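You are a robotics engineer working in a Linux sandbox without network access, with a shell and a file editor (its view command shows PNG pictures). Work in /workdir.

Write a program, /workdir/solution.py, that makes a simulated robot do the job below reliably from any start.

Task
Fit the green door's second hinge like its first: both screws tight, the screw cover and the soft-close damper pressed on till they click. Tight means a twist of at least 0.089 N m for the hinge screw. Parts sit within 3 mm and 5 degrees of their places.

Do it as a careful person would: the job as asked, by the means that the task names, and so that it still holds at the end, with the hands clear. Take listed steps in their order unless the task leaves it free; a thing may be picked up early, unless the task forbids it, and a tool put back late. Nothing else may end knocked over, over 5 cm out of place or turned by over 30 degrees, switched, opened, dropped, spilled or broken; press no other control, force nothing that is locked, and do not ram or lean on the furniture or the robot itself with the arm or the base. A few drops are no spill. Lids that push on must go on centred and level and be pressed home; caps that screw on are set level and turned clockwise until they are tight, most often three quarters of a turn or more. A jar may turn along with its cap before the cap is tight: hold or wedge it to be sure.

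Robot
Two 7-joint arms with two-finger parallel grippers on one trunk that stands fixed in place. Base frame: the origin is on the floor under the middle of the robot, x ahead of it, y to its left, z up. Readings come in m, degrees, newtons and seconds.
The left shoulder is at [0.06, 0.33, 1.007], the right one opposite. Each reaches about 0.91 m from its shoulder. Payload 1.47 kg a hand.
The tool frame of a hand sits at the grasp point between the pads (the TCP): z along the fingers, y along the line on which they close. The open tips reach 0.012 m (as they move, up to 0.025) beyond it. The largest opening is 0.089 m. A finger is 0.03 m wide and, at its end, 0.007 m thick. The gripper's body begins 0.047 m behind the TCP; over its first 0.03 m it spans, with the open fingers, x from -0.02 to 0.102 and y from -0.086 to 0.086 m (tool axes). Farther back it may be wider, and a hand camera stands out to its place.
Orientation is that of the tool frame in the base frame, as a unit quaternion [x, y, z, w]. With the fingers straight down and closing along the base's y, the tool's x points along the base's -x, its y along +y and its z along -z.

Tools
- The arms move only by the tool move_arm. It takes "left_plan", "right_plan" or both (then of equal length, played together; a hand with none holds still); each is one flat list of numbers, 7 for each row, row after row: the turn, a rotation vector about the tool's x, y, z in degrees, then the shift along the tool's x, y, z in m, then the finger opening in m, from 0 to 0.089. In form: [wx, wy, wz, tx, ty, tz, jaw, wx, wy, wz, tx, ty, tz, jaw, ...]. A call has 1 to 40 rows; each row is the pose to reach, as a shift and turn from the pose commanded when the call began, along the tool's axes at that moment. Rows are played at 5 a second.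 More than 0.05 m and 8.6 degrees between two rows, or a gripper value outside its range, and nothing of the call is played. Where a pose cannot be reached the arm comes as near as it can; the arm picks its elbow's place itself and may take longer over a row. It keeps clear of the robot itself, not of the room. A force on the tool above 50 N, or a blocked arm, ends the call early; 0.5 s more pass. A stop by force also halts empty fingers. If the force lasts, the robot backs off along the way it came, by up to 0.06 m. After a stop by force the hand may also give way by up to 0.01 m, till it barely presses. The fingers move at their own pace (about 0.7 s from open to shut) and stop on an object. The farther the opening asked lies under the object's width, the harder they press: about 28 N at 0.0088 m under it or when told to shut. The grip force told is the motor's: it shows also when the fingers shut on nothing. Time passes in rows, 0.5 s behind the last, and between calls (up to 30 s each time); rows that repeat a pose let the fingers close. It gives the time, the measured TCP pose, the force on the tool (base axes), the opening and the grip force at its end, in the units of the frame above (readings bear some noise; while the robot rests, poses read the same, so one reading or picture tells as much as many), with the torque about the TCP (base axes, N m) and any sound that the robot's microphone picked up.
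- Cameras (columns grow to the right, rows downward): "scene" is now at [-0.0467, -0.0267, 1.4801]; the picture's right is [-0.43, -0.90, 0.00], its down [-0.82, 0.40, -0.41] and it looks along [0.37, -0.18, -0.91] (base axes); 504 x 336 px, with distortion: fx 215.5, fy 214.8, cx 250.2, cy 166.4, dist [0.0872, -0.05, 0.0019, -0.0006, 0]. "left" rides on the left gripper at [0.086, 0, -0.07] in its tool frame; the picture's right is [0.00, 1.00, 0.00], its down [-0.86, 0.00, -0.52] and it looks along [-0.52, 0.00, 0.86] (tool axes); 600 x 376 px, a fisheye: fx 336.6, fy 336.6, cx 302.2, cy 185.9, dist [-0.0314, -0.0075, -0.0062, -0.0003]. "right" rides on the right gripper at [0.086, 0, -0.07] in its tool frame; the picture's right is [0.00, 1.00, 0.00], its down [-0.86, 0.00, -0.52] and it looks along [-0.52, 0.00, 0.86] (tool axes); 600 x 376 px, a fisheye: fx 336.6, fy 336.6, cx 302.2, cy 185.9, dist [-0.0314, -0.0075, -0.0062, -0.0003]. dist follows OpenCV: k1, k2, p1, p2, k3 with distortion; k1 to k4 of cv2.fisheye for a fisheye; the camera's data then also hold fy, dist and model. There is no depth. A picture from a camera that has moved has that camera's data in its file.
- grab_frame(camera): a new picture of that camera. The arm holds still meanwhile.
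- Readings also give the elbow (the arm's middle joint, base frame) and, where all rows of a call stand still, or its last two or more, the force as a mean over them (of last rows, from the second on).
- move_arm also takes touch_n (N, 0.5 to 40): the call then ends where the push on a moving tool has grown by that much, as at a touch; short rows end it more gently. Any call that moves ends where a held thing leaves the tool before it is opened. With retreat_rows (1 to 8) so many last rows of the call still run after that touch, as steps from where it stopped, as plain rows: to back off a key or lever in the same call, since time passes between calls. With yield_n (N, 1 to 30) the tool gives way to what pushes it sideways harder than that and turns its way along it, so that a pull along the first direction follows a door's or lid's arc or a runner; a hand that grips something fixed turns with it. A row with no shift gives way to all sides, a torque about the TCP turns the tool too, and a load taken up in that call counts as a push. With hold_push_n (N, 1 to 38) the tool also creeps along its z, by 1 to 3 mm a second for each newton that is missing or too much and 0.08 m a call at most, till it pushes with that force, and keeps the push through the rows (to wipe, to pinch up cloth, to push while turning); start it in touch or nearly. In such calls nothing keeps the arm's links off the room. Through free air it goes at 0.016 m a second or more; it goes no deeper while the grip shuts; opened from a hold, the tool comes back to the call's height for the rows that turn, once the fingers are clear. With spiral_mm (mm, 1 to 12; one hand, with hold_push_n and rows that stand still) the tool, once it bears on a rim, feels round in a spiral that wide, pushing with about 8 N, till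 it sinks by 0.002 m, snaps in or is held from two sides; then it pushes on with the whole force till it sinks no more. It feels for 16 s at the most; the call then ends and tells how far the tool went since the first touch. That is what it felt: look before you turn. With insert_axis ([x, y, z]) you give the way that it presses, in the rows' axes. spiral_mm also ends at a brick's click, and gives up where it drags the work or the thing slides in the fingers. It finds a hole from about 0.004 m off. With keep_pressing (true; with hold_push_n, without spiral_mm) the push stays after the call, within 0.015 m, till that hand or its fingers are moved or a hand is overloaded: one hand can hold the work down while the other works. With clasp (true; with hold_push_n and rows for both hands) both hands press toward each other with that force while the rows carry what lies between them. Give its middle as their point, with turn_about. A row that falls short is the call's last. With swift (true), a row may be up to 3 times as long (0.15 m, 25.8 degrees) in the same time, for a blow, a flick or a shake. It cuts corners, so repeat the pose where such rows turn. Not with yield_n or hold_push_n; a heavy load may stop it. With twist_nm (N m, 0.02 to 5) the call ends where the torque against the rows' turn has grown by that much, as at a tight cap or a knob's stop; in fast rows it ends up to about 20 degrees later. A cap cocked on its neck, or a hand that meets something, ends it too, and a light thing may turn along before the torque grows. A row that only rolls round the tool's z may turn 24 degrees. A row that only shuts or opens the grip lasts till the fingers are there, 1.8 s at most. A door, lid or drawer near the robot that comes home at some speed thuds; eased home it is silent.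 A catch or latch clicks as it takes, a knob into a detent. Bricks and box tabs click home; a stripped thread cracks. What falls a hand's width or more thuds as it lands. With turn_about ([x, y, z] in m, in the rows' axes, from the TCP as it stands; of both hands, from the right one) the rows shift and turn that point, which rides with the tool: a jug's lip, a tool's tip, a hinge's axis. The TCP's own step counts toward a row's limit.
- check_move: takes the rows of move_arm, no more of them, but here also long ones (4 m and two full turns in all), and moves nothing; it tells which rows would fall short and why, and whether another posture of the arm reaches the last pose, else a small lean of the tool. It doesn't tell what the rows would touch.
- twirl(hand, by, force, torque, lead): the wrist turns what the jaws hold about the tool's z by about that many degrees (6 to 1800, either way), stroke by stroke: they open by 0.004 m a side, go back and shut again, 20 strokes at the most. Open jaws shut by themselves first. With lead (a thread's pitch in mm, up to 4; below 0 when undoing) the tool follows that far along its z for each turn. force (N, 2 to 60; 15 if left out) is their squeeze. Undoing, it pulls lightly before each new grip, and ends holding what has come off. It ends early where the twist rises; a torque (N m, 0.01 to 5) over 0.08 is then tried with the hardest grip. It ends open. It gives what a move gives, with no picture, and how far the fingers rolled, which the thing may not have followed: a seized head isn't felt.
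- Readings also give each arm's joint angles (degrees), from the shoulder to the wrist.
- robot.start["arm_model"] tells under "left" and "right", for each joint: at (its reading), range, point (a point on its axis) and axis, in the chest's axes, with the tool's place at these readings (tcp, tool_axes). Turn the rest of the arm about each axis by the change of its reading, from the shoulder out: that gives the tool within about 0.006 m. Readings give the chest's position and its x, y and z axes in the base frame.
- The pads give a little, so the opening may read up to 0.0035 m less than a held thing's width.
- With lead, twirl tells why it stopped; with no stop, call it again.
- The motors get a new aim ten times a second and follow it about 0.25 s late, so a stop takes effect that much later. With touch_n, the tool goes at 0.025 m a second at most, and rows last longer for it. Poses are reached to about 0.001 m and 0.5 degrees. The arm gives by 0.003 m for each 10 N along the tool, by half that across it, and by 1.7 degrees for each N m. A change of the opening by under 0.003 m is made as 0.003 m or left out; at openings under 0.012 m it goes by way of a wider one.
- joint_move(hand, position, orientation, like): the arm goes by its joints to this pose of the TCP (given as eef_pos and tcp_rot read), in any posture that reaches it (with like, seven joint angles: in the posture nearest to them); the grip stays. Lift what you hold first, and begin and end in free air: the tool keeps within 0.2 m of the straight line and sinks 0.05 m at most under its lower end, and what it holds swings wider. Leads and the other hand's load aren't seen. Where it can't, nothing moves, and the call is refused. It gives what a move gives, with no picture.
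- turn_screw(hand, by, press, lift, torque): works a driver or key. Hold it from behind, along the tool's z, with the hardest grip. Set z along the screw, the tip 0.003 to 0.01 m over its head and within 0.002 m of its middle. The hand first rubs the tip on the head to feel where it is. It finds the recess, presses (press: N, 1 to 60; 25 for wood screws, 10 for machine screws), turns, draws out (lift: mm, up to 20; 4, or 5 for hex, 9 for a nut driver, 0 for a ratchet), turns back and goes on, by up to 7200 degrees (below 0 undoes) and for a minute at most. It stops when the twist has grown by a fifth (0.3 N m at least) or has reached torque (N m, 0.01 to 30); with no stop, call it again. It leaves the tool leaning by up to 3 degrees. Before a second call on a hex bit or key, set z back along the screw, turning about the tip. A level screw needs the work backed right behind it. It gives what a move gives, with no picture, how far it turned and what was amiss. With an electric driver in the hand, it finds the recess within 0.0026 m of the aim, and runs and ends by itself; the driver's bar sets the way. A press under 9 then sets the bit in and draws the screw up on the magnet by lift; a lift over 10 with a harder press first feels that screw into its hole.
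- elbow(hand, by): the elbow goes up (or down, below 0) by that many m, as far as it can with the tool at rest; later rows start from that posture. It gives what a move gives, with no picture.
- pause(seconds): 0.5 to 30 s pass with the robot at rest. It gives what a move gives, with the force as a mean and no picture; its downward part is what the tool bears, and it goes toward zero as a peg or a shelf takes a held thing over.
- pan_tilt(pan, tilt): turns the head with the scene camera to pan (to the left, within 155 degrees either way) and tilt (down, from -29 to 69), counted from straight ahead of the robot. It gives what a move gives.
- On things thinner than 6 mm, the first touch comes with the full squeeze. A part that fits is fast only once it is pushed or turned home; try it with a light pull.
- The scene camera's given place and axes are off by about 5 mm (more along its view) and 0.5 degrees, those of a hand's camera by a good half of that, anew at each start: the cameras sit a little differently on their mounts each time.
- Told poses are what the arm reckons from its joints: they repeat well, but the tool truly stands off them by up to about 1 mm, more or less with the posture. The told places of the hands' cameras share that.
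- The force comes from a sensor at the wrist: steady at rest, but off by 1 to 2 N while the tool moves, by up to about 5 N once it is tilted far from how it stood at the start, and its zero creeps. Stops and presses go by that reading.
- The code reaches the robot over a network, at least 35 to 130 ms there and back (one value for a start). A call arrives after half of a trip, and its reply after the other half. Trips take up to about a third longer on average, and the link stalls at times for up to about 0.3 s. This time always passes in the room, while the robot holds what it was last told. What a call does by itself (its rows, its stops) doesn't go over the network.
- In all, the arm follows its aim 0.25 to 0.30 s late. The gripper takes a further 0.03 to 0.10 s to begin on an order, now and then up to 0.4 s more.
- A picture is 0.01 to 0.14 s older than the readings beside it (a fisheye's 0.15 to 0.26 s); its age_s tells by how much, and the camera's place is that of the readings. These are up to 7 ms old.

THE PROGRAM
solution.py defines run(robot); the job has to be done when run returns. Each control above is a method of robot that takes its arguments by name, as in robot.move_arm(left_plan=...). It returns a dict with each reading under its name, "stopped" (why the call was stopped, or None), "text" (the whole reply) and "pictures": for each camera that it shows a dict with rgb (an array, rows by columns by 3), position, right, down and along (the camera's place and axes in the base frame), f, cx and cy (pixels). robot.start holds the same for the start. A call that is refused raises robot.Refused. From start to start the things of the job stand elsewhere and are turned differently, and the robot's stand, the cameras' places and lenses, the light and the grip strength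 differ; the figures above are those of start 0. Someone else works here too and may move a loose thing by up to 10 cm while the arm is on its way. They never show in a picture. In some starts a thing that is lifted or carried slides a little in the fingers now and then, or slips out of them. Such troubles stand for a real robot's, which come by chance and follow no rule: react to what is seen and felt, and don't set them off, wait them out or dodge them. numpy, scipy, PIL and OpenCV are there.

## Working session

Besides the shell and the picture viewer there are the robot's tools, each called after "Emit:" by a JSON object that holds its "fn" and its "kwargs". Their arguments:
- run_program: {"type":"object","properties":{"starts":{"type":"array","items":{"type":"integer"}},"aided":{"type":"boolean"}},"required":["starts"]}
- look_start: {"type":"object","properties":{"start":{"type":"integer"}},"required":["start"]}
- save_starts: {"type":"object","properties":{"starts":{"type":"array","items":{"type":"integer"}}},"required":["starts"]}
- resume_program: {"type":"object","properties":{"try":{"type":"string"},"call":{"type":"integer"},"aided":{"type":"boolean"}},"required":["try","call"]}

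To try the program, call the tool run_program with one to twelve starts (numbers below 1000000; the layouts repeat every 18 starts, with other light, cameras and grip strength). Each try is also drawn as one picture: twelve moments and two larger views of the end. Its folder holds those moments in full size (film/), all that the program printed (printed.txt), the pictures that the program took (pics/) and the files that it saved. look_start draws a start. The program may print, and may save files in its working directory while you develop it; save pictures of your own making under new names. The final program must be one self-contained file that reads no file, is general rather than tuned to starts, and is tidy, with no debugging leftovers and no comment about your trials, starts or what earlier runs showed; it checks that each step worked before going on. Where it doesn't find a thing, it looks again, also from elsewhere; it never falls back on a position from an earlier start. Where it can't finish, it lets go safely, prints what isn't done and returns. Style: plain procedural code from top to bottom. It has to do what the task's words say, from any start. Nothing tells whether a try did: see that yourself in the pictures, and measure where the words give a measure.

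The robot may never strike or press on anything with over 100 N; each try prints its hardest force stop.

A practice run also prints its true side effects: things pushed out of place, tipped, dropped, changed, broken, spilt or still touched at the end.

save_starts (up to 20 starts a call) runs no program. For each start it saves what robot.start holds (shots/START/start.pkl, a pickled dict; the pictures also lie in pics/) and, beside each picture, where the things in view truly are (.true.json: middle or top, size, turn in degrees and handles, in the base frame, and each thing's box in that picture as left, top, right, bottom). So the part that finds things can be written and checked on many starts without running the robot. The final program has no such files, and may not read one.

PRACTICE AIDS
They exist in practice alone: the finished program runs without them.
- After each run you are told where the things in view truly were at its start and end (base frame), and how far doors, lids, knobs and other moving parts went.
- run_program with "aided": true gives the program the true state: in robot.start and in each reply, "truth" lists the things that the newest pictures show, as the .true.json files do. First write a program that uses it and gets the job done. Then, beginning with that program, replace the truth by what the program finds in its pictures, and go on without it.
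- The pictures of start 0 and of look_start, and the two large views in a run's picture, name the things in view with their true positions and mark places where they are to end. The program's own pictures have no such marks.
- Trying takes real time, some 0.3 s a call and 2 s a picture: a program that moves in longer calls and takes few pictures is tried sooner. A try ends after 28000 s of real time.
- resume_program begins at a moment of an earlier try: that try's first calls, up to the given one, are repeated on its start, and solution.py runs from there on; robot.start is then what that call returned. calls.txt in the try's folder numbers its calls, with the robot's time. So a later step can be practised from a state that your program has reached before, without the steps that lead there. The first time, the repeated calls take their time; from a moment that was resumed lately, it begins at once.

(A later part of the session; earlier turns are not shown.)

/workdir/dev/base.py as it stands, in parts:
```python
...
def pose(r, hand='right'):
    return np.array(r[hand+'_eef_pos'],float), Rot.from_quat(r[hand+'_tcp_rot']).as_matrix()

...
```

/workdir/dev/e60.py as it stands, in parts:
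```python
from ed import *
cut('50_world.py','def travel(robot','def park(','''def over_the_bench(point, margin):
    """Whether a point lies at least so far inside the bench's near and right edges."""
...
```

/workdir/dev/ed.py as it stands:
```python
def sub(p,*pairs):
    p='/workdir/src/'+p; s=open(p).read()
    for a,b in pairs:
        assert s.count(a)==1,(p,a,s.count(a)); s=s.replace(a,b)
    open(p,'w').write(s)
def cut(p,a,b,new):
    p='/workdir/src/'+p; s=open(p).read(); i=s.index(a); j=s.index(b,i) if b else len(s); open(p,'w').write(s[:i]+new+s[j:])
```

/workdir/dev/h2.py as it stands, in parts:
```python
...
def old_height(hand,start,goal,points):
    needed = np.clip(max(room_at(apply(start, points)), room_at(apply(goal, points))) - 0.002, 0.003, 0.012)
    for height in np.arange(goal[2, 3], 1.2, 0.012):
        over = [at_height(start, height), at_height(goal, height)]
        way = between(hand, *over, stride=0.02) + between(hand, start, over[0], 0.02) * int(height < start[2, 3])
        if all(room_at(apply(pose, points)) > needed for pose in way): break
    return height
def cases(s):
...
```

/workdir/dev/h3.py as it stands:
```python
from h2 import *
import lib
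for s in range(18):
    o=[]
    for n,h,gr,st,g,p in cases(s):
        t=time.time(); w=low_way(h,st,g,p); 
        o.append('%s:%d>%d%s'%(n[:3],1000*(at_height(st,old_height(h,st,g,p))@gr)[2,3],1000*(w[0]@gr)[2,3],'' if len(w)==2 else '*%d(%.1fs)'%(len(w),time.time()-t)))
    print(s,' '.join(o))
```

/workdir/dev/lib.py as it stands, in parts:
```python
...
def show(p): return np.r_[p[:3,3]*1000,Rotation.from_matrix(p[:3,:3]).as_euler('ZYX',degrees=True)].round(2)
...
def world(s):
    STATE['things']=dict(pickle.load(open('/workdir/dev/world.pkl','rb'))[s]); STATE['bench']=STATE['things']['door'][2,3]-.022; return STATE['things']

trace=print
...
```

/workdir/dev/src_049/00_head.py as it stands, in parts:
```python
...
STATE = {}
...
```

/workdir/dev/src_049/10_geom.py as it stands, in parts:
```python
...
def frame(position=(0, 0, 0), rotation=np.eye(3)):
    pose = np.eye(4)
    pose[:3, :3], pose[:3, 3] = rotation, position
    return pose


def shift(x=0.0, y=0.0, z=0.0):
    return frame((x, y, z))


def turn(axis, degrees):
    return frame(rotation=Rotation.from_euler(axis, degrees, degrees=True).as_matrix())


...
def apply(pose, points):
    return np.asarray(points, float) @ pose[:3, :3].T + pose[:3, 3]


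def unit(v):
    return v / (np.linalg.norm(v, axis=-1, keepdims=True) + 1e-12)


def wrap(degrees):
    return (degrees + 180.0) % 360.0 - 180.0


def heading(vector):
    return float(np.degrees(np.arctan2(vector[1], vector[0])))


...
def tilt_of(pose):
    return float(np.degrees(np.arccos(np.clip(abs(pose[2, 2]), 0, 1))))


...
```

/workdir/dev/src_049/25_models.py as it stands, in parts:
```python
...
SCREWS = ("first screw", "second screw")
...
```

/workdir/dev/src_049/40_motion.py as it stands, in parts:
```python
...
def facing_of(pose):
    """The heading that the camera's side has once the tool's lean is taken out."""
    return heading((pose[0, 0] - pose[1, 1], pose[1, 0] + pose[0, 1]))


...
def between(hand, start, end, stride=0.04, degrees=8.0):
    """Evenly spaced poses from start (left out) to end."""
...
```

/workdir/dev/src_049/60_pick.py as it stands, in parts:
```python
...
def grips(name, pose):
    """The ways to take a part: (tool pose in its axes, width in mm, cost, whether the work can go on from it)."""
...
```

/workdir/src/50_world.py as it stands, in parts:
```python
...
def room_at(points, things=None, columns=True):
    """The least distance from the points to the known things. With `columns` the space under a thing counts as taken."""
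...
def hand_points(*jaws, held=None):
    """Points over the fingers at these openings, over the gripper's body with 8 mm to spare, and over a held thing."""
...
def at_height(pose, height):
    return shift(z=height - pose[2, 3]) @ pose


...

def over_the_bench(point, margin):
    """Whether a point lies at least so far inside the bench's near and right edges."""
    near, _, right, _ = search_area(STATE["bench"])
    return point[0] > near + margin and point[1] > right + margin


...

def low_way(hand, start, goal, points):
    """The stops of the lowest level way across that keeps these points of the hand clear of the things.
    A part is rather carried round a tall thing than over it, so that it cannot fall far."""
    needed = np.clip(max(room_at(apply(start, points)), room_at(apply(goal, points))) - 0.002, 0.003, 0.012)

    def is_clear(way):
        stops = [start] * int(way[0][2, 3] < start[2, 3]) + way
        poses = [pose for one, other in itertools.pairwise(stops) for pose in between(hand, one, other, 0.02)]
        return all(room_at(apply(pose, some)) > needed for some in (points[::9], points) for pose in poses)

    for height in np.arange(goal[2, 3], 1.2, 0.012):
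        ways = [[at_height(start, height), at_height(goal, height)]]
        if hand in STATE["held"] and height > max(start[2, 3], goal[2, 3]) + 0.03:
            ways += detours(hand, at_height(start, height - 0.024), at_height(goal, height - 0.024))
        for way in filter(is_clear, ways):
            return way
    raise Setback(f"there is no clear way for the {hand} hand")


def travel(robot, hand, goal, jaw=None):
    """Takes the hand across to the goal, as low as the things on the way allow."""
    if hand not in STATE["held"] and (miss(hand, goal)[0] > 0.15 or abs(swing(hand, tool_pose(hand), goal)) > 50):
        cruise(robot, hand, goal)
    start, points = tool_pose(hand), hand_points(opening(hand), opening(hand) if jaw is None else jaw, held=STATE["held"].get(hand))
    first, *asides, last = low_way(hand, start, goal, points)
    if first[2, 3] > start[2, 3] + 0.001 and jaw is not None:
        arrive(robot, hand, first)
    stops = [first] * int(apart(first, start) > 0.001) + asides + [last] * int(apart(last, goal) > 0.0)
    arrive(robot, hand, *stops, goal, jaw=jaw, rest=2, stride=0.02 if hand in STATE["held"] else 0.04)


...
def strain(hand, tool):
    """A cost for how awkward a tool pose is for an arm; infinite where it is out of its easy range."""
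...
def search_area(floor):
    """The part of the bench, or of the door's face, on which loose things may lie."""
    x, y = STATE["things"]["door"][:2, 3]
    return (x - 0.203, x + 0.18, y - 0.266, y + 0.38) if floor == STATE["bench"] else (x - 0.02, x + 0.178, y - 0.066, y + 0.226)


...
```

```bash
cd /workdir/dev && cat > e61.py <<'E'
from ed import *
cut('50_world.py','def over_the_bench(','def low_way(','''def inland(pose):
    """How far a pose lies inside the bench's near and right edges."""
    near, _, right, _ = search_area(STATE["bench"])
    return min(pose[0, 3] - near, pose[1, 3] - right)


def detours(hand, first, last):
    """Ways between two poses that step aside at one end or at both, or turn at one end only; the shorter steps first."""
    turned, shifted = frame(first[:3, 3], last[:3, :3]), frame(last[:3, 3], first[:3, :3])
    for far, bearing in itertools.product((0.025, 0.05, 0.08), range(0, 360, 45)):
        for corners in ([first], [last], [first, last], [turned], [shifted]):
            asides = [shift(*far * turn("z", bearing)[:3, 0]) @ corner for corner in corners]
            if all(strain(hand, pose) < np.inf and inland(pose) > min(0.06, inland(first)) for pose in asides):
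                yield [first, *asides, last]


''')
E
python3 e61.py; cat >> h3.py <<'E'
T=world(10); T['fittings']=T['keep off']=T['door']
for k in SCREWS+('hinge',): T.pop(k,None)
tool=frame([.3627,-.2357,.80],Rotation.from_quat([0.984, 0.152, 0.08, -0.053]).as_matrix())
best=None
for g,w,c,_ in grips('hinge',np.eye(4)):
    hp=tool@inv(g)
    if abs(wrap(heading(hp[:3,0])-21))<10 and abs(g[0,3]+.04)<.004 and abs(tilt_of(g)-0)<1 and g[2,3]<.035: best=g
STATE['held']={'right':('hinge',inv(best))}; p=hand_points(.016,held=STATE['held']['right']); t=T['door']@best
goal=shift(*(-.03 * unit(t[:3, 0] * [1, 1, 0]) + [0, 0, .035])) @ t
print(show(T['driver']),show(tool),show(goal),old_height('right',tool,goal,p),[show(x) for x in low_way('right',tool,goal,p)])
E
time python3 h3.py
```

```text
0 fir:781>781 sec:781>781 hin:807>807 cov:804>804 dam:803>803
1 fir:780>780 sec:780>780 hin:888>804*3(0.2s) cov:804>804 dam:802>802
2 fir:782>782 sec:818>818 hin:808>808 cov:805>805 dam:804>804
3 fir:794>794 sec:782>782 hin:810>810 cov:937>901*3(2.8s) dam:804>804
4 fir:781>781 sec:781>781 hin:810>810 cov:805>805 dam:803>803
5 fir:782>782 sec:818>818 hin:810>810 cov:806>806 dam:804>804
6 fir:781>781 sec:781>781 hin:809>809 cov:793>793 dam:803>803
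7 fir:793>793 sec:793>793 hin:810>810 cov:793>793 dam:803>803
8 fir:781>781 sec:781>781 hin:810>810 cov:793>793 dam:803>803
9 fir:782>782 sec:782>782 hin:811>811 cov:818>818 dam:804>804
10 fir:781>781 sec:817>817 hin:789>789 cov:793>793 dam:803>803
11 fir:913>793*3(0.2s) sec:781>781 hin:800>800 cov:805>805 dam:815>815
12 fir:781>781 sec:781>781 hin:797>797 cov:805>805 dam:803>803
13 fir:783>783 sec:915>795*4(0.5s) hin:790>790 cov:915>807*3(0.3s) dam:805>805
14 fir:782>782 sec:782>782 hin:810>810 cov:805>805 dam:815>815
15 fir:816>816 sec:781>781 hin:809>809 cov:793>793 dam:803>803
16 fir:781>781 sec:911>803*3(0.9s) hin:787>787 cov:792>792 dam:803>803
17 fir:782>782 sec:806>806 hin:940>820*3(0.2s) cov:818>818 dam:804>804
[ 506. -260.  746.   -2.    0.    0.] [ 362.7  -235.7   800.     17.16   -9.99 -175.34] [ 344.75  -55.4   828.04   -0.02   -0.01 -179.99] 0.8280437807364937 [array([ 362.7 , -235.7 ,  828.04,   17.16,   -9.99, -175.34]), array([ 344.75,  -55.4 ,  828.04,   -0.02,   -0.01, -179.99])]
real	0m16.544s
user	0m16.708s
sys	0m0.036s
```

```bash
cd /workdir/dev && python3 - <<'E'
from ed import *
sub('50_world.py',("inland(pose) > min(0.06, inland(first)) for","inland(pose) > min(0.06, inland(first) - 0.001) for"))
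E
python3 h3.py | grep '\*'
```

```text
1 fir:780>780 sec:780>780 hin:888>804*3(0.2s) cov:804>804 dam:802>802
3 fir:794>794 sec:782>782 hin:810>810 cov:937>877*4(2.9s) dam:804>804
11 fir:913>793*3(0.2s) sec:781>781 hin:800>800 cov:805>805 dam:815>815
13 fir:783>783 sec:915>795*4(0.6s) hin:790>790 cov:915>807*3(0.3s) dam:805>805
16 fir:781>781 sec:911>803*3(0.9s) hin:787>787 cov:792>792 dam:803>803
17 fir:782>782 sec:806>806 hin:940>820*3(0.2s) cov:818>818 dam:804>804
```

```bash
cd /workdir/dev && cat > h4.py <<'E'
from h2 import *
for n,h,gr,st,g,p in cases(3):
    if n=='cover':
        print(show(st@gr),search_area(STATE['bench']),inland(st),room_at(apply(st,p)),room_at(apply(g,p)))
        f,l=at_height(st,.824),at_height(g,.824); s=shift(x=-.08)
        print([strain(h,s@x) for x in (f,l)])
        w=[f,s@f,s@l,l]
        for a,b in zip(w,w[1:]):
          for q in between(h,a,b,0.02): print(round(facing_of(q)),q[:2,3],{k:round(room_at(apply(q,p),{k:v}),3) for k,v in STATE['things'].items() if room_at(apply(q,p),{k:v})<.012})
E
python3 h4.py | grep -v '{}'
```

```text
[ 436.22 -281.07  752.88  174.98    0.2     0.08] (np.float64(0.21123337441527545), np.float64(0.5942333744152755), np.float64(-0.321400999220381), np.float64(0.324599000779619)) 0.0005920372758394521 0.008174438205015254 0.02167365533659224
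[np.float64(0.7570504520049217), np.float64(0.4192548234210617)]
-33 [ 0.3497 -0.2257] {'driver': np.float64(0.012)}
-26 [ 0.3493 -0.2138] {'driver': np.float64(0.001)}
-18 [ 0.3489 -0.2019] {'driver': np.float64(0.006)}
-10 [ 0.3486 -0.19  ] {'driver': np.float64(0.009)}
82 [ 0.3441 -0.0474] {'hinge': np.float64(0.011)}
90 [ 0.3438 -0.0355] {'hinge': np.float64(0.011)}
90 [ 0.3598 -0.0355] {'hinge': np.float64(0.011)}
90 [ 0.3758 -0.0355] {'hinge': np.float64(0.011)}
90 [ 0.3918 -0.0355] {'hinge': np.float64(0.011)}
```

```bash
cd /workdir/dev && python3 - <<'E'
from ed import *
sub('50_world.py',("(0.025, 0.05, 0.08), range(0, 360, 45)","(0.025, 0.05, 0.08, 0.115), range(0, 360, 45)"),
 ("    first, *asides, last = low_way(hand, start, goal, points)\n","    first, *asides, last = low_way(hand, start, goal, points)\n    trace(\"way\", round(first[2, 3], 3), [show(pose) for pose in asides])\n"))
E
python3 h3.py | grep '\*'; cd ..; python3 dev/mk.py; cat dev/st.py; cat dev/tr.sh
```

```text
1 fir:780>780 sec:780>780 hin:888>804*3(0.2s) cov:804>804 dam:802>802
3 fir:794>794 sec:782>782 hin:810>810 cov:937>805*4(0.5s) dam:804>804
11 fir:913>793*3(0.2s) sec:781>781 hin:800>800 cov:805>805 dam:815>815
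13 fir:783>783 sec:915>795*4(0.6s) hin:790>790 cov:915>807*3(0.3s) dam:805>805
16 fir:781>781 sec:911>791*4(0.8s) hin:787>787 cov:792>792 dam:803>803
17 fir:782>782 sec:806>806 hin:940>820*3(0.3s) cov:818>818 dam:804>804
"""st.py RUN [starts]: one line of key figures per start"""
import sys,glob,re
import numpy as np
for f in sorted(glob.glob('/workdir/runs/%03d_start*/trace.txt'%int(sys.argv[1])),key=lambda f:int(re.search(r'start(\d+)',f)[1])):
    s=re.search(r'start(\d+)',f)[1]
    if sys.argv[2:] and s not in sys.argv[2:]: continue
    out=[];pk=[];ex=9;fm=0
    for l in open(f):
        w=l.split()
        if not w: continue
        if pk and w[0] not in('peck',) and not l.startswith(('#',' ')): out.append('pk%d(%s)'%(len(pk),pk[-1])); pk=[]
        m=re.search(r' e\[\s*(-?\d+)\s+(-?\d+)',l)
        if m and int(m[2])<0 and int(m[2])>-30: ex=min(ex,int(m[1]))
        if l.startswith('== step'): out.append('|%s'%w[2])
        elif w[0]=='peck': pk.append(w[3])
        elif w[0]=='pull': out.append('pull%.1f'%float(w[1]))
        elif w[0]=='tip': out.append('tip%.1f'%(float(w[1])*1000))
        elif l.startswith('first touch'): out.append('SPIRAL%.1f'%(float(w[2])*1000))
        elif w[0]=='rests': out.append('rest%.1f'%(float(w[1])*1000))
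        elif w[0]=='twist': out.append('tw%.2f'%float(w[1]))
        elif w[0]=='held':
            sh=float(re.search(r' (\d\.\d+) \[',l)[1]); v=np.array(re.search(r'\[(.*)\]',l)[1].split(),float)
            if sh<.42 or np.abs(v[:3]).max()>1.5: out.append('held(%s %.2f %.1f)'%(w[1],sh,np.abs(v[:3]).max()))
        elif w[0] in('fixed','offered','final'):
            sh=float(re.search(r' (\d\.\d+) \[',l)[1])
            if sh<.42: out.append('%s(%s %.2f)'%(w[0],w[1],sh))
        elif 'snap' in l: out.append('snap')
        elif 'thud' in l: out.append('THUD')
        elif 'leant' in l: out.append('LEANT')
        elif 'out of reach' in l and l.startswith(' '): out.append('SHORT')
        elif re.match(r'(start|lay|seat|tighten|put|press|look|find|clear|take) the',l): out.append('!'+l.split(': ',1)[1].strip()[:46]+'!')
        elif l.startswith(('Done','Not done','Traceback')): out.append(l[:8].strip())
    print(s,' '.join(out)[:700],'ex',ex)
#!/bin/bash
# tr.sh RUN START [from to]: trace; without range only the non-move lines
f=/workdir/runs/$(printf %03d $1)_start$2/trace.txt
if [ -z "$3" ]; then awk '/^#/{n=$1; if ($0~/limit|left the tool|blocked|short/) print; next} {print n, $0}' $f | grep -v "fingers rolled\|stops so far" | sed -E 's/ +/ /g' | cut -c1-150
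else awk -v a=$3 -v b=$4 '/^#/{n=substr($1,2)+0} n>=a&&n<=b' $f | grep -v "stops so far" | sed -E "s/ +/ /g; s/stopped in row [0-9]+ \((left|right) hand\): //; s/\{'touch_n': ([0-9.]+)\}/tn\1/; s/\{'hold_push_n': ([0-9.]+)\}/push\1/" | cut -c1-170; fi
```

Emit:
{"fn": "run_program", "kwargs": {"starts": [46,50,51,53,55,57,65,67,70,71,56,59], "aided": true}}

```text
start 46: the program ran to its end; ended at 655 s after 326 calls; force stops 0; side effects: none; picture: runs/051_start46/film.png
truly, at the start (base frame, m): loose cup hinge middle [0.389, -0.245, 0.762], turned -69.0 degrees; hinge screw middle [0.254, -0.003, 0.743], turned -122.0 degrees; hinge screw middle [0.318, 0.108, 0.743], turned 80.0 degrees; hinge screw cover middle [0.329, 0.013, 0.745], turned -113.0 degrees; soft-close damper middle [0.319, 0.166, 0.751], turned -50.0 degrees; electric cross screwdriver middle [0.505, -0.26, 0.899], turned -92.0 degrees; handover label middle [0.433, 0.335, 0.8], turned -90.0 degrees; way bar (green end pushed in: it drives in; red: o middle [0.5, -0.26, 0.848], slid to 0.005 (shut -0.005, open 0.005); label feeder middle [0.474, 0.335, 0.77], turned -90.0 degrees; electric cross screwdriver shaft middle [0.505, -0.26, 0.795], turned to 0.0 degrees (shut 0.0, open 360.0); tool block middle [0.506, -0.26, 0.775], turned -92.0 degrees; hinge leaflet middle [0.709, -0.015, 0.873], turned -90.0 degrees; handover box right inner wall middle [0.357, 0.432, 0.741], turned to -0.0 degrees (shut 90.0, open 0.0); handover box right wall top middle [0.357, 0.464, 0.741], turned to -0.0 degrees (shut 90.0, open 0.0)
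truly, at the end (base frame, m): loose cup hinge middle [0.388, -0.055, 0.767], turned -90.0 degrees; hinge screw middle [0.424, -0.033, 0.76], turned 141.0 degrees; hinge screw middle [0.424, -0.078, 0.76], turned -170.0 degrees; hinge screw cover middle [0.424, -0.055, 0.769], turned -90.0 degrees; soft-close damper middle [0.38, -0.055, 0.785], turned -90.0 degrees; handover box middle [0.357, 0.61, 0.741], turned -90.0 degrees; handover box right outer wall middle [0.357, 0.497, 0.741], turned to -0.0 degrees (shut 90.0, open 0.0); handover box back wall middle [0.438, 0.61, 0.741], turned to -0.0 degrees (shut 90.0, open 0.0); handover box right back ear middle [0.437, 0.507, 0.741], turned to 0.0 degrees (shut 90.0, open 0.0); handover box right wall top middle [0.357, 0.464, 0.741], turned to -0.0 degrees (shut 90.0, open 0.0); handover box front wall middle [0.276, 0.61, 0.741], turned to 0.0 degrees (shut 90.0, open 0.0); handover box right front ear middle [0.278, 0.508, 0.741], turned to -0.0 degrees (shut 90.0, open 0.0); handover box right inner wall middle [0.357, 0.432, 0.741], turned to -0.0 degrees (shut 90.0, open 0.0); handover label middle [0.433, 0.335, 0.8], turned -90.0 degrees; handover box right lid wing middle [0.518, 0.516, 0.741], turned to 0.0 degrees (shut 90.0, open 0.0); handover box lid middle [0.518, 0.61, 0.741], turned to -0.0 degrees (shut 90.0, open 0.0)
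truly, parts that move: way bar (green end pushed in: it drives in; red: o slides from -5 (shut) to 5 (open) mm: 5 at the start, 5 to 5 on the way, 5 at the end; electric cross screwdriver shaft turns from 0 (shut) to 360 (open) degrees: 0 at the start, -2836.5 to 0 on the way, -2836.5 at the end; handover box right inner wall turns from 90 (shut) to 0 (open) degrees: -0 at the start, -0 to -0 on the way, -0 at the end; handover box right wall top turns from 90 (shut) to 0 (open) degrees: -0 at the start, -0 to -0 on the way, -0 at the end; handover box right outer wall turns from 90 (shut) to 0 (open) degrees: -0 at the start, -0 to -0 on the way, -0 at the end; handover box back wall turns from 90 (shut) to 0 (open) degrees: -0 at the start, -0 to -0 on the way, -0 at the end; handover box right back ear turns from 90 (shut) to 0 (open) degrees: 0 at the start, 0 to 0 on the way, 0 at the end; handover box front wall turns from 90 (shut) to 0 (open) degrees: 0 at the start, 0 to 0 on the way, 0 at the end
Done: the hinge is fitted.
== end at call 326 t 654.9

start 50: the program ran to its end; ended at 1563 s after 776 calls; force stops 0; side effects: none; picture: runs/051_start50/film.png
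truly, at the start (base frame, m): loose cup hinge middle [0.302, 0.0, 0.752], turned 156.0 degrees; hinge screw middle [0.375, 0.023, 0.743], turned 171.0 degrees; hinge screw middle [0.376, -0.172, 0.743], turned -154.0 degrees; hinge screw cover middle [0.278, -0.231, 0.745], turned 95.0 degrees; soft-close damper middle [0.323, 0.211, 0.751], turned -163.0 degrees; electric cross screwdriver middle [0.486, -0.247, 0.899], turned -105.0 degrees; way bar (green end pushed in: it drives in; red: o middle [0.482, -0.246, 0.848], slid to 0.005 (shut -0.005, open 0.005); electric cross screwdriver shaft middle [0.487, -0.247, 0.795], turned to 0.0 degrees (shut 0.0, open 360.0); tool block middle [0.487, -0.247, 0.775], turned -105.0 degrees; handover label middle [0.433, 0.335, 0.8], turned -90.0 degrees; hinge leaflet middle [0.709, -0.015, 0.873], turned -90.0 degrees; label feeder middle [0.474, 0.335, 0.77], turned -90.0 degrees
truly, at the end (base frame, m): loose cup hinge middle [0.388, -0.055, 0.767], turned -90.0 degrees; hinge screw cover middle [0.424, -0.055, 0.77], turned 90.0 degrees; soft-close damper middle [0.38, -0.055, 0.785], turned -91.0 degrees; handover box middle [0.357, 0.61, 0.741], turned -90.0 degrees; handover box right outer wall middle [0.357, 0.497, 0.741], turned to -0.0 degrees (shut 90.0, open 0.0); handover box right back ear middle [0.437, 0.507, 0.741], turned to 0.0 degrees (shut 90.0, open 0.0); handover box back wall middle [0.438, 0.61, 0.741], turned to -0.0 degrees (shut 90.0, open 0.0); handover box right wall top middle [0.357, 0.464, 0.741], turned to -0.0 degrees (shut 90.0, open 0.0); handover box right front ear middle [0.278, 0.508, 0.741], turned to -0.0 degrees (shut 90.0, open 0.0); handover box front wall middle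 [0.276, 0.61, 0.741], turned to 0.0 degrees (shut 90.0, open 0.0); handover box right inner wall middle [0.357, 0.432, 0.741], turned to -0.0 degrees (shut 90.0, open 0.0); handover label middle [0.433, 0.335, 0.8], turned -90.0 degrees; handover box right lid wing middle [0.518, 0.516, 0.741], turned to 0.0 degrees (shut 90.0, open 0.0); handover box lid middle [0.518, 0.61, 0.741], turned to -0.0 degrees (shut 90.0, open 0.0); handover box left back ear middle [0.437, 0.712, 0.741], turned to 0.0 degrees (shut 90.0, open 0.0); handover box left outer wall middle [0.357, 0.723, 0.741], turned to -0.0 degrees (shut 90.0, open 0.0)
truly, parts that move: way bar (green end pushed in: it drives in; red: o slides from -5 (shut) to 5 (open) mm: 5 at the start, 5 to 5 on the way, 5 at the end; electric cross screwdriver shaft turns from 0 (shut) to 360 (open) degrees: 0 at the start, -2943.1 to 0 on the way, -2943.1 at the end; handover box right outer wall turns from 90 (shut) to 0 (open) degrees: -0 at the start, -0 to -0 on the way, -0 at the end; handover box back wall turns from 90 (shut) to 0 (open) degrees: -0 at the start, -0 to -0 on the way, -0 at the end; handover box right back ear turns from 90 (shut) to 0 (open) degrees: 0 at the start, 0 to 0 on the way, 0 at the end; handover box right wall top turns from 90 (shut) to 0 (open) degrees: -0 at the start, -0 to -0 on the way, -0 at the end; handover box front wall turns from 90 (shut) to 0 (open) degrees: 0 at the start, 0 to 0 on the way, 0 at the end; handover box right front ear turns from 90 (shut) to 0 (open) degrees: -0 at the start, -0 to -0 on the way, -0 at the end
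lay the parts out: the first screw has slipped in the left hand
seat the hinge: the hinge has slipped in the left hand
seat the hinge: the hinge does not go in
start the second screw: the second screw has slipped in the right hand
start the second screw: the second screw has slipped in the right hand
start the second screw: the second screw has slipped in the right hand
press the cover on: the cover has slipped in the left hand
Done: the hinge is fitted.
== end at call 776 t 1563.0

start 51: the program ran to its end; ended at 689 s after 325 calls; force stops 0; side effects: none; picture: runs/051_start51/film.png
truly, at the start (base frame, m): loose cup hinge middle [0.35, -0.334, 0.752], turned -39.0 degrees; hinge screw middle [0.358, 0.038, 0.743], turned -139.0 degrees; hinge screw middle [0.323, -0.016, 0.743], turned -167.0 degrees; hinge screw cover middle [0.316, -0.097, 0.745], turned 167.0 degrees; soft-close damper middle [0.359, 0.124, 0.751], turned 74.0 degrees; electric cross screwdriver middle [0.557, -0.28, 0.899], turned -88.0 degrees; way bar (green end pushed in: it drives in; red: o middle [0.552, -0.28, 0.848], slid to 0.005 (shut -0.005, open 0.005); electric cross screwdriver shaft middle [0.557, -0.28, 0.795], turned to 0.0 degrees (shut 0.0, open 360.0); tool block middle [0.558, -0.28, 0.775], turned -88.0 degrees; handover label middle [0.483, 0.285, 0.8], turned -90.0 degrees; label feeder middle [0.524, 0.285, 0.77], turned -90.0 degrees; hinge leaflet middle [0.759, -0.065, 0.873], turned -90.0 degrees; handover box right inner wall middle [0.407, 0.382, 0.741], turned to -0.0 degrees (shut 90.0, open 0.0); handover box right wall top middle [0.407, 0.414, 0.741], turned to -0.0 degrees (shut 90.0, open 0.0)
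truly, at the end (base frame, m): loose cup hinge middle [0.438, -0.105, 0.767], turned -90.0 degrees; hinge screw middle [0.474, -0.083, 0.76], turned -130.0 degrees; hinge screw middle [0.474, -0.128, 0.76], turned 141.0 degrees; hinge screw cover middle [0.474, -0.105, 0.769], turned 90.0 degrees; soft-close damper middle [0.43, -0.105, 0.785], turned -89.0 degrees; handover box middle [0.407, 0.56, 0.741], turned -90.0 degrees; handover box front wall middle [0.326, 0.56, 0.741], turned to 0.0 degrees (shut 90.0, open 0.0); handover box back wall middle [0.488, 0.56, 0.741], turned to -0.0 degrees (shut 90.0, open 0.0); handover box right front ear middle [0.328, 0.458, 0.741], turned to -0.0 degrees (shut 90.0, open 0.0); handover box left front ear middle [0.328, 0.662, 0.741], turned to -0.0 degrees (shut 90.0, open 0.0); handover box right outer wall middle [0.407, 0.447, 0.741], turned to -0.0 degrees (shut 90.0, open 0.0); handover box left outer wall middle [0.407, 0.673, 0.741], turned to -0.0 degrees (shut 90.0, open 0.0); handover box right back ear middle [0.487, 0.457, 0.741], turned to 0.0 degrees (shut 90.0, open 0.0); handover box right wall top middle [0.407, 0.414, 0.741], turned to -0.0 degrees (shut 90.0, open 0.0); handover box left back ear middle [0.487, 0.662, 0.741], turned to 0.0 degrees (shut 90.0, open 0.0); handover box left wall top middle [0.407, 0.706, 0.741], turned to -0.0 degrees (shut 90.0, open 0.0)
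truly, parts that move: way bar (green end pushed in: it drives in; red: o slides from -5 (shut) to 5 (open) mm: 5 at the start, 5 to 5 on the way, 5 at the end; electric cross screwdriver shaft turns from 0 (shut) to 360 (open) degrees: 0 at the start, -2837.4 to 0 on the way, -2837.4 at the end; handover box right inner wall turns from 90 (shut) to 0 (open) degrees: -0 at the start, -0 to -0 on the way, -0 at the end; handover box right wall top turns from 90 (shut) to 0 (open) degrees: -0 at the start, -0 to -0 on the way, -0 at the end; handover box front wall turns from 90 (shut) to 0 (open) degrees: 0 at the start, 0 to 0 on the way, 0 at the end; handover box back wall turns from 90 (shut) to 0 (open) degrees: -0 at the start, -0 to -0 on the way, -0 at the end; handover box right front ear turns from 90 (shut) to 0 (open) degrees: -0 at the start, -0 to -0 on the way, -0 at the end; handover box left front ear turns from 90 (shut) to 0 (open) degrees: -0 at the start, -0 to -0 on the way, -0 at the end
start the second screw: the second screw has slipped in the right hand
press the cover on: the cover has slipped in the right hand
Done: the hinge is fitted.
== end at call 325 t 688.9

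start 53: the program ran to its end; ended at 947 s after 444 calls; force stops 0; side effects: none; picture: runs/051_start53/film.png
truly, at the start (base frame, m): loose cup hinge middle [0.335, -0.288, 0.752], turned -78.0 degrees; hinge screw middle [0.334, 0.047, 0.744], turned -174.0 degrees; hinge screw middle [0.285, 0.099, 0.743], turned 59.0 degrees; hinge screw cover middle [0.366, 0.159, 0.745], turned -83.0 degrees; soft-close damper middle [0.3, -0.03, 0.751], turned -73.0 degrees; electric cross screwdriver middle [0.478, -0.219, 0.899], turned -121.0 degrees; way bar (green end pushed in: it drives in; red: o middle [0.474, -0.216, 0.848], slid to 0.005 (shut -0.005, open 0.005); handover label middle [0.433, 0.335, 0.8], turned -90.0 degrees; electric cross screwdriver shaft middle [0.479, -0.219, 0.795], turned to 0.0 degrees (shut 0.0, open 360.0); label feeder middle [0.474, 0.335, 0.77], turned -90.0 degrees; tool block middle [0.479, -0.219, 0.775], turned -121.0 degrees; handover box right inner wall middle [0.357, 0.432, 0.741], turned to -0.0 degrees (shut 90.0, open 0.0); hinge leaflet middle [0.709, -0.015, 0.873], turned -90.0 degrees; handover box right wall top middle [0.357, 0.464, 0.741], turned to -0.0 degrees (shut 90.0, open 0.0); handover box right outer wall middle [0.357, 0.497, 0.741], turned to -0.0 degrees (shut 90.0, open 0.0); handover box right back ear middle [0.437, 0.507, 0.741], turned to 0.0 degrees (shut 90.0, open 0.0)
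truly, at the end (base frame, m): loose cup hinge middle [0.388, -0.055, 0.767], turned -90.0 degrees; hinge screw middle [0.424, -0.033, 0.76], turned -52.0 degrees; hinge screw middle [0.424, -0.078, 0.76], turned 144.0 degrees; hinge screw cover middle [0.423, -0.055, 0.77], turned 90.0 degrees; soft-close damper middle [0.38, -0.055, 0.785], turned -90.0 degrees; handover box middle [0.357, 0.61, 0.741], turned -90.0 degrees; handover box right outer wall middle [0.357, 0.497, 0.741], turned to -0.0 degrees (shut 90.0, open 0.0); handover box back wall middle [0.438, 0.61, 0.741], turned to -0.0 degrees (shut 90.0, open 0.0); handover box right back ear middle [0.437, 0.507, 0.741], turned to 0.0 degrees (shut 90.0, open 0.0); handover box right wall top middle [0.357, 0.464, 0.741], turned to -0.0 degrees (shut 90.0, open 0.0); handover box front wall middle [0.276, 0.61, 0.741], turned to 0.0 degrees (shut 90.0, open 0.0); handover box right front ear middle [0.278, 0.508, 0.741], turned to -0.0 degrees (shut 90.0, open 0.0); handover box right inner wall middle [0.357, 0.432, 0.741], turned to -0.0 degrees (shut 90.0, open 0.0); handover label middle [0.433, 0.335, 0.8], turned -90.0 degrees; handover box right lid wing middle [0.518, 0.516, 0.741], turned to 0.0 degrees (shut 90.0, open 0.0); handover box lid middle [0.518, 0.61, 0.741], turned to -0.0 degrees (shut 90.0, open 0.0)
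truly, parts that move: way bar (green end pushed in: it drives in; red: o slides from -5 (shut) to 5 (open) mm: 5 at the start, 5 to 5 on the way, 5 at the end; electric cross screwdriver shaft turns from 0 (shut) to 360 (open) degrees: 0 at the start, -2849.1 to 0 on the way, -2849.1 at the end; handover box right inner wall turns from 90 (shut) to 0 (open) degrees: -0 at the start, -0 to -0 on the way, -0 at the end; handover box right wall top turns from 90 (shut) to 0 (open) degrees: -0 at the start, -0 to -0 on the way, -0 at the end; handover box right outer wall turns from 90 (shut) to 0 (open) degrees: -0 at the start, -0 to -0 on the way, -0 at the end; handover box right back ear turns from 90 (shut) to 0 (open) degrees: 0 at the start, 0 to 0 on the way, 0 at the end; handover box back wall turns from 90 (shut) to 0 (open) degrees: -0 at the start, -0 to -0 on the way, -0 at the end; handover box front wall turns from 90 (shut) to 0 (open) degrees: 0 at the start, 0 to 0 on the way, 0 at the end
start the first screw: the first screw has slipped in the left hand
start the second screw: the second screw has slipped in the left hand
start the second screw: the second screw has slipped in the right hand
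Done: the hinge is fitted.
== end at call 444 t 946.9

start 55: the program ran to its end; ended at 657 s after 310 calls; force stops 0; side effects: none; picture: runs/051_start55/film.png
truly, at the start (base frame, m): loose cup hinge middle [0.447, -0.25, 0.761], turned 17.0 degrees; hinge screw middle [0.306, -0.186, 0.743], turned -160.0 degrees; hinge screw middle [0.363, -0.047, 0.743], turned 157.0 degrees; hinge screw cover middle [0.326, 0.012, 0.745], turned -110.0 degrees; soft-close damper middle [0.38, -0.102, 0.751], turned 79.0 degrees; electric cross screwdriver middle [0.544, -0.268, 0.899], turned -100.0 degrees; way bar (green end pushed in: it drives in; red: o middle [0.54, -0.268, 0.848], slid to 0.005 (shut -0.005, open 0.005); handover label middle [0.483, 0.285, 0.8], turned -90.0 degrees; label feeder middle [0.524, 0.285, 0.77], turned -90.0 degrees; electric cross screwdriver shaft middle [0.545, -0.269, 0.795], turned to 0.0 degrees (shut 0.0, open 360.0); tool block middle [0.545, -0.269, 0.775], turned -100.0 degrees; hinge leaflet middle [0.759, -0.065, 0.873], turned -90.0 degrees; handover box right inner wall middle [0.407, 0.382, 0.741], turned to -0.0 degrees (shut 90.0, open 0.0); handover box right wall top middle [0.407, 0.414, 0.741], turned to -0.0 degrees (shut 90.0, open 0.0)
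truly, at the end (base frame, m): loose cup hinge middle [0.438, -0.105, 0.767], turned -90.0 degrees; hinge screw middle [0.474, -0.083, 0.76], turned -164.0 degrees; hinge screw middle [0.474, -0.128, 0.76], turned -172.0 degrees; hinge screw cover middle [0.474, -0.105, 0.769], turned -90.0 degrees; soft-close damper middle [0.43, -0.105, 0.785], turned -90.0 degrees; handover box middle [0.407, 0.56, 0.741], turned -90.0 degrees; handover box front wall middle [0.326, 0.56, 0.741], turned to 0.0 degrees (shut 90.0, open 0.0); handover box back wall middle [0.488, 0.56, 0.741], turned to -0.0 degrees (shut 90.0, open 0.0); handover box right front ear middle [0.328, 0.458, 0.741], turned to -0.0 degrees (shut 90.0, open 0.0); handover box right outer wall middle [0.407, 0.447, 0.741], turned to -0.0 degrees (shut 90.0, open 0.0); handover box left front ear middle [0.328, 0.662, 0.741], turned to -0.0 degrees (shut 90.0, open 0.0); handover box left outer wall middle [0.407, 0.673, 0.741], turned to -0.0 degrees (shut 90.0, open 0.0); handover box right back ear middle [0.487, 0.457, 0.741], turned to 0.0 degrees (shut 90.0, open 0.0); handover box right wall top middle [0.407, 0.414, 0.741], turned to -0.0 degrees (shut 90.0, open 0.0); handover box left back ear middle [0.487, 0.662, 0.741], turned to 0.0 degrees (shut 90.0, open 0.0); handover box right inner wall middle [0.407, 0.382, 0.741], turned to -0.0 degrees (shut 90.0, open 0.0)
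truly, parts that move: way bar (green end pushed in: it drives in; red: o slides from -5 (shut) to 5 (open) mm: 5 at the start, 5 to 5 on the way, 5 at the end; electric cross screwdriver shaft turns from 0 (shut) to 360 (open) degrees: 0 at the start, -2870.7 to 0 on the way, -2868.5 at the end; handover box right inner wall turns from 90 (shut) to 0 (open) degrees: -0 at the start, -0 to -0 on the way, -0 at the end; handover box right wall top turns from 90 (shut) to 0 (open) degrees: -0 at the start, -0 to -0 on the way, -0 at the end; handover box front wall turns from 90 (shut) to 0 (open) degrees: 0 at the start, 0 to 0 on the way, 0 at the end; handover box back wall turns from 90 (shut) to 0 (open) degrees: -0 at the start, -0 to -0 on the way, -0 at the end; handover box left front ear turns from 90 (shut) to 0 (open) degrees: -0 at the start, -0 to -0 on the way, -0 at the end; handover box right front ear turns from 90 (shut) to 0 (open) degrees: -0 at the start, -0 to -0 on the way, -0 at the end
lay the parts out: the second screw has slipped in the left hand
Done: the hinge is fitted.
== end at call 310 t 657.4

start 57: the program ran to its end; ended at 663 s after 293 calls; force stops 0; side effects: none; picture: runs/051_start57/film.png
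truly, at the start (base frame, m): loose cup hinge middle [0.366, -0.144, 0.752], turned 63.0 degrees; hinge screw middle [0.336, 0.002, 0.743], turned -111.0 degrees; hinge screw middle [0.273, -0.189, 0.743], turned -140.0 degrees; hinge screw cover middle [0.437, -0.282, 0.745], turned 85.0 degrees; soft-close damper middle [0.309, 0.193, 0.751], turned -53.0 degrees; electric cross screwdriver middle [0.512, -0.252, 0.899], turned -95.0 degrees; way bar (green end pushed in: it drives in; red: o middle [0.507, -0.252, 0.848], slid to 0.005 (shut -0.005, open 0.005); electric cross screwdriver shaft middle [0.513, -0.252, 0.795], turned to 0.0 degrees (shut 0.0, open 360.0); tool block middle [0.513, -0.253, 0.775], turned -95.0 degrees; handover label middle [0.433, 0.335, 0.8], turned -90.0 degrees; label feeder middle [0.474, 0.335, 0.77], turned -90.0 degrees; hinge leaflet middle [0.707, -0.018, 0.873], turned -91.0 degrees
truly, at the end (base frame, m): loose cup hinge middle [0.388, -0.055, 0.767], turned -90.0 degrees; hinge screw middle [0.424, -0.078, 0.76], turned 159.0 degrees; hinge screw middle [0.424, -0.033, 0.76], turned 160.0 degrees; hinge screw cover middle [0.424, -0.055, 0.769], turned 90.0 degrees; soft-close damper middle [0.38, -0.055, 0.785], turned -90.0 degrees; handover box middle [0.357, 0.61, 0.741], turned -90.0 degrees; handover box right outer wall middle [0.357, 0.497, 0.741], turned to -0.0 degrees (shut 90.0, open 0.0); handover box back wall middle [0.438, 0.61, 0.741], turned to -0.0 degrees (shut 90.0, open 0.0); handover box right back ear middle [0.437, 0.507, 0.741], turned to 0.0 degrees (shut 90.0, open 0.0); handover box right wall top middle [0.357, 0.464, 0.741], turned to -0.0 degrees (shut 90.0, open 0.0); handover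 box front wall middle [0.276, 0.61, 0.741], turned to 0.0 degrees (shut 90.0, open 0.0); handover box right front ear middle [0.278, 0.508, 0.741], turned to -0.0 degrees (shut 90.0, open 0.0); handover box right inner wall middle [0.357, 0.432, 0.741], turned to -0.0 degrees (shut 90.0, open 0.0); handover label middle [0.433, 0.335, 0.8], turned -90.0 degrees; handover box right lid wing middle [0.518, 0.516, 0.741], turned to 0.0 degrees (shut 90.0, open 0.0); handover box lid middle [0.518, 0.61, 0.741], turned to -0.0 degrees (shut 90.0, open 0.0)
truly, parts that move: way bar (green end pushed in: it drives in; red: o slides from -5 (shut) to 5 (open) mm: 5 at the start, 5 to 5 on the way, 5 at the end; electric cross screwdriver shaft turns from 0 (shut) to 360 (open) degrees: 0 at the start, -2907.8 to 0 on the way, -2907.8 at the end; handover box right outer wall turns from 90 (shut) to 0 (open) degrees: -0 at the start, -0 to -0 on the way, -0 at the end; handover box back wall turns from 90 (shut) to 0 (open) degrees: -0 at the start, -0 to -0 on the way, -0 at the end; handover box right back ear turns from 90 (shut) to 0 (open) degrees: 0 at the start, 0 to 0 on the way, 0 at the end; handover box right wall top turns from 90 (shut) to 0 (open) degrees: -0 at the start, -0 to -0 on the way, -0 at the end; handover box front wall turns from 90 (shut) to 0 (open) degrees: 0 at the start, 0 to 0 on the way, 0 at the end; handover box right front ear turns from 90 (shut) to 0 (open) degrees: -0 at the start, -0 to -0 on the way, -0 at the end
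Done: the hinge is fitted.
== end at call 293 t 662.6

start 65: the program ran to its end; ended at 788 s after 363 calls; force stops 0; side effects: none; picture: runs/051_start65/film.png
truly, at the start (base frame, m): loose cup hinge middle [0.265, -0.125, 0.756], turned 18.0 degrees; hinge screw middle [0.279, -0.227, 0.743], turned 165.0 degrees; hinge screw middle [0.298, -0.28, 0.743], turned -120.0 degrees; hinge screw cover middle [0.328, -0.01, 0.745], turned 94.0 degrees; soft-close damper middle [0.37, 0.239, 0.751], turned 0.0 degrees; electric cross screwdriver middle [0.483, -0.252, 0.899], turned -82.0 degrees; way bar (green end pushed in: it drives in; red: o middle [0.479, -0.253, 0.848], slid to 0.005 (shut -0.005, open 0.005); electric cross screwdriver shaft middle [0.484, -0.252, 0.795], turned to 0.0 degrees (shut 0.0, open 360.0); tool block middle [0.484, -0.252, 0.775], turned -82.0 degrees; handover label middle [0.433, 0.335, 0.8], turned -90.0 degrees; label feeder middle [0.474, 0.335, 0.77], turned -90.0 degrees; hinge leaflet middle [0.705, -0.005, 0.873], turned -91.0 degrees; handover box right inner wall middle [0.357, 0.432, 0.741], turned to -0.0 degrees (shut 90.0, open 0.0); handover box right wall top middle [0.357, 0.464, 0.741], turned to -0.0 degrees (shut 90.0, open 0.0)
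truly, at the end (base frame, m): loose cup hinge middle [0.388, -0.055, 0.767], turned -91.0 degrees; hinge screw cover middle [0.424, -0.055, 0.769], turned 90.0 degrees; soft-close damper middle [0.38, -0.055, 0.785], turned -91.0 degrees; handover box middle [0.357, 0.61, 0.741], turned -90.0 degrees; handover box right outer wall middle [0.357, 0.497, 0.741], turned to -0.0 degrees (shut 90.0, open 0.0); handover box back wall middle [0.438, 0.61, 0.741], turned to -0.0 degrees (shut 90.0, open 0.0); handover box right back ear middle [0.437, 0.507, 0.741], turned to 0.0 degrees (shut 90.0, open 0.0); handover box right wall top middle [0.357, 0.464, 0.741], turned to -0.0 degrees (shut 90.0, open 0.0); handover box front wall middle [0.276, 0.61, 0.741], turned to 0.0 degrees (shut 90.0, open 0.0); handover box right front ear middle [0.278, 0.508, 0.741], turned to -0.0 degrees (shut 90.0, open 0.0); handover box right inner wall middle [0.357, 0.432, 0.741], turned to -0.0 degrees (shut 90.0, open 0.0); handover label middle [0.433, 0.335, 0.8], turned -90.0 degrees; handover box right lid wing middle [0.518, 0.516, 0.741], turned to 0.0 degrees (shut 90.0, open 0.0); handover box lid middle [0.518, 0.61, 0.741], turned to -0.0 degrees (shut 90.0, open 0.0); handover box left back ear middle [0.437, 0.712, 0.741], turned to 0.0 degrees (shut 90.0, open 0.0); handover box left outer wall middle [0.357, 0.723, 0.741], turned to -0.0 degrees (shut 90.0, open 0.0)
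truly, parts that move: way bar (green end pushed in: it drives in; red: o slides from -5 (shut) to 5 (open) mm: 5 at the start, 5 to 5 on the way, 5 at the end; electric cross screwdriver shaft turns from 0 (shut) to 360 (open) degrees: 0 at the start, -2792.1 to 0 on the way, -2789.9 at the end; handover box right inner wall turns from 90 (shut) to 0 (open) degrees: -0 at the start, -0 to -0 on the way, -0 at the end; handover box right wall top turns from 90 (shut) to 0 (open) degrees: -0 at the start, -0 to -0 on the way, -0 at the end; handover box right outer wall turns from 90 (shut) to 0 (open) degrees: -0 at the start, -0 to -0 on the way, -0 at the end; handover box back wall turns from 90 (shut) to 0 (open) degrees: -0 at the start, -0 to -0 on the way, -0 at the end; handover box right back ear turns from 90 (shut) to 0 (open) degrees: 0 at the start, 0 to 0 on the way, 0 at the end; handover box front wall turns from 90 (shut) to 0 (open) degrees: 0 at the start, 0 to 0 on the way, 0 at the end
start the second screw: the second screw has slipped in the left hand
Done: the hinge is fitted.
== end at call 363 t 787.6

start 67: the program ran to its end; ended at 1184 s after 561 calls; force stops 0; side effects: none; picture: runs/051_start67/film.png
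truly, at the start (base frame, m): loose cup hinge middle [0.389, -0.151, 0.762], turned -99.0 degrees; hinge screw middle [0.296, -0.244, 0.743], turned 85.0 degrees; hinge screw middle [0.335, 0.098, 0.743], turned -130.0 degrees; hinge screw cover middle [0.355, -0.259, 0.745], turned -155.0 degrees; soft-close damper middle [0.274, 0.131, 0.751], turned -146.0 degrees; electric cross screwdriver middle [0.495, -0.189, 0.899], turned -86.0 degrees; way bar (green end pushed in: it drives in; red: o middle [0.491, -0.189, 0.848], slid to 0.005 (shut -0.005, open 0.005); electric cross screwdriver shaft middle [0.496, -0.189, 0.795], turned to 0.0 degrees (shut 0.0, open 360.0); tool block middle [0.496, -0.189, 0.775], turned -86.0 degrees; hinge leaflet middle [0.707, 0.022, 0.873], turned -92.0 degrees; handover label middle [0.433, 0.385, 0.8], turned -90.0 degrees; label feeder middle [0.474, 0.385, 0.77], turned -90.0 degrees
truly, at the end (base frame, m): loose cup hinge middle [0.388, -0.005, 0.767], turned -90.0 degrees; hinge screw cover middle [0.424, -0.005, 0.769], turned -90.0 degrees; soft-close damper middle [0.38, -0.006, 0.785], turned -90.0 degrees; handover label middle [0.433, 0.385, 0.8], turned -90.0 degrees; handover box right outer wall middle [0.357, 0.547, 0.741], turned to -0.0 degrees (shut 90.0, open 0.0); handover box right wall top middle [0.357, 0.514, 0.741], turned to -0.0 degrees (shut 90.0, open 0.0); handover box right back ear middle [0.437, 0.557, 0.741], turned to 0.0 degrees (shut 90.0, open 0.0); handover box right inner wall middle [0.357, 0.482, 0.741], turned to -0.0 degrees (shut 90.0, open 0.0); handover box right front ear middle [0.278, 0.558, 0.741], turned to -0.0 degrees (shut 90.0, open 0.0); handover box middle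 [0.357, 0.66, 0.741], turned -90.0 degrees; handover box back wall middle [0.438, 0.66, 0.741], turned to -0.0 degrees (shut 90.0, open 0.0); handover box right lid wing middle [0.518, 0.566, 0.741], turned to 0.0 degrees (shut 90.0, open 0.0); handover box front wall middle [0.276, 0.66, 0.741], turned to 0.0 degrees (shut 90.0, open 0.0); label feeder middle [0.474, 0.385, 0.77], turned -90.0 degrees; handover box lid middle [0.518, 0.66, 0.741], turned to -0.0 degrees (shut 90.0, open 0.0); handover box left back ear middle [0.437, 0.762, 0.741], turned to 0.0 degrees (shut 90.0, open 0.0)
truly, parts that move: way bar (green end pushed in: it drives in; red: o slides from -5 (shut) to 5 (open) mm: 5 at the start, 5 to 5 on the way, 5 at the end; electric cross screwdriver shaft turns from 0 (shut) to 360 (open) degrees: 0 at the start, -3031.1 to 0 on the way, -3031.1 at the end; handover box right outer wall turns from 90 (shut) to 0 (open) degrees: -0 at the start, -0 to -0 on the way, -0 at the end; handover box right wall top turns from 90 (shut) to 0 (open) degrees: -0 at the start, -0 to -0 on the way, -0 at the end; handover box right back ear turns from 90 (shut) to 0 (open) degrees: 0 at the start, 0 to 0 on the way, 0 at the end; handover box right inner wall turns from 90 (shut) to 0 (open) degrees: -0 at the start, -0 to -0 on the way, -0 at the end; handover box right front ear turns from 90 (shut) to 0 (open) degrees: -0 at the start, -0 to -0 on the way, -0 at the end; handover box back wall turns from 90 (shut) to 0 (open) degrees: -0 at the start, -0 to -0 on the way, -0 at the end
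seat the hinge: the hinge does not go in
start the second screw: the second screw has slipped in the left hand
look the hinge over: the damper is not seen in its place
look the hinge over: the hinge is not seen in its place
look the hinge over: the damper is not seen in its place
look the hinge over: the cover is not seen in its place
look the hinge over: the hinge is not seen in its place
look the hinge over: the hinge is not seen in its place
Done: the hinge is fitted.
== end at call 561 t 1184.1

start 70: the program ran to its end; ended at 726 s after 316 calls; force stops 0; side effects: none; picture: runs/051_start70/film.png
truly, at the start (base frame, m): loose cup hinge middle [0.392, -0.088, 0.765], turned 63.0 degrees; hinge screw middle [0.355, 0.029, 0.743], turned -139.0 degrees; hinge screw middle [0.429, -0.226, 0.743], turned -136.0 degrees; hinge screw cover middle [0.333, -0.173, 0.745], turned -161.0 degrees; soft-close damper middle [0.286, 0.044, 0.751], turned -36.0 degrees; electric cross screwdriver middle [0.517, -0.231, 0.899], turned -83.0 degrees; way bar (green end pushed in: it drives in; red: o middle [0.513, -0.232, 0.848], slid to 0.005 (shut -0.005, open 0.005); hinge leaflet middle [0.708, -0.01, 0.873], turned -89.0 degrees; handover label middle [0.433, 0.335, 0.8], turned -90.0 degrees; electric cross screwdriver shaft middle [0.518, -0.231, 0.795], turned to 0.0 degrees (shut 0.0, open 360.0); label feeder middle [0.474, 0.335, 0.77], turned -90.0 degrees; tool block middle [0.518, -0.231, 0.775], turned -83.0 degrees; handover box right inner wall middle [0.357, 0.432, 0.741], turned to -0.0 degrees (shut 90.0, open 0.0)
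truly, at the end (base frame, m): loose cup hinge middle [0.388, -0.055, 0.767], turned -90.0 degrees; hinge screw middle [0.424, -0.078, 0.76], turned 7.0 degrees; hinge screw middle [0.424, -0.033, 0.76], turned 127.0 degrees; hinge screw cover middle [0.424, -0.055, 0.769], turned 91.0 degrees; soft-close damper middle [0.38, -0.055, 0.785], turned -90.0 degrees; handover box middle [0.357, 0.61, 0.741], turned -90.0 degrees; handover box right outer wall middle [0.357, 0.497, 0.741], turned to -0.0 degrees (shut 90.0, open 0.0); handover box right back ear middle [0.437, 0.507, 0.741], turned to 0.0 degrees (shut 90.0, open 0.0); handover box back wall middle [0.438, 0.61, 0.741], turned to -0.0 degrees (shut 90.0, open 0.0); handover box right wall top middle [0.357, 0.464, 0.741], turned to -0.0 degrees (shut 90.0, open 0.0); handover box right front ear middle [0.278, 0.508, 0.741], turned to -0.0 degrees (shut 90.0, open 0.0); handover box front wall middle [0.276, 0.61, 0.741], turned to 0.0 degrees (shut 90.0, open 0.0); handover box right inner wall middle [0.357, 0.432, 0.741], turned to -0.0 degrees (shut 90.0, open 0.0); handover label middle [0.433, 0.335, 0.8], turned -90.0 degrees; handover box right lid wing middle [0.518, 0.516, 0.741], turned to 0.0 degrees (shut 90.0, open 0.0); handover box lid middle [0.518, 0.61, 0.741], turned to -0.0 degrees (shut 90.0, open 0.0)
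truly, parts that move: way bar (green end pushed in: it drives in; red: o slides from -5 (shut) to 5 (open) mm: 5 at the start, 5 to 5 on the way, 5 at the end; electric cross screwdriver shaft turns from 0 (shut) to 360 (open) degrees: 0 at the start, -3133.2 to 0.1 on the way, -3133.2 at the end; handover box right inner wall turns from 90 (shut) to 0 (open) degrees: -0 at the start, -0 to -0 on the way, -0 at the end; handover box right outer wall turns from 90 (shut) to 0 (open) degrees: -0 at the start, -0 to -0 on the way, -0 at the end; handover box back wall turns from 90 (shut) to 0 (open) degrees: -0 at the start, -0 to -0 on the way, -0 at the end; handover box right back ear turns from 90 (shut) to 0 (open) degrees: 0 at the start, 0 to 0 on the way, 0 at the end; handover box right wall top turns from 90 (shut) to 0 (open) degrees: -0 at the start, -0 to -0 on the way, -0 at the end; handover box right front ear turns from 90 (shut) to 0 (open) degrees: -0 at the start, -0 to -0 on the way, -0 at the end
Done: the hinge is fitted.
== end at call 316 t 725.8

start 71: the program ran to its end; ended at 795 s after 379 calls; force stops 0; side effects: none; picture: runs/051_start71/film.png
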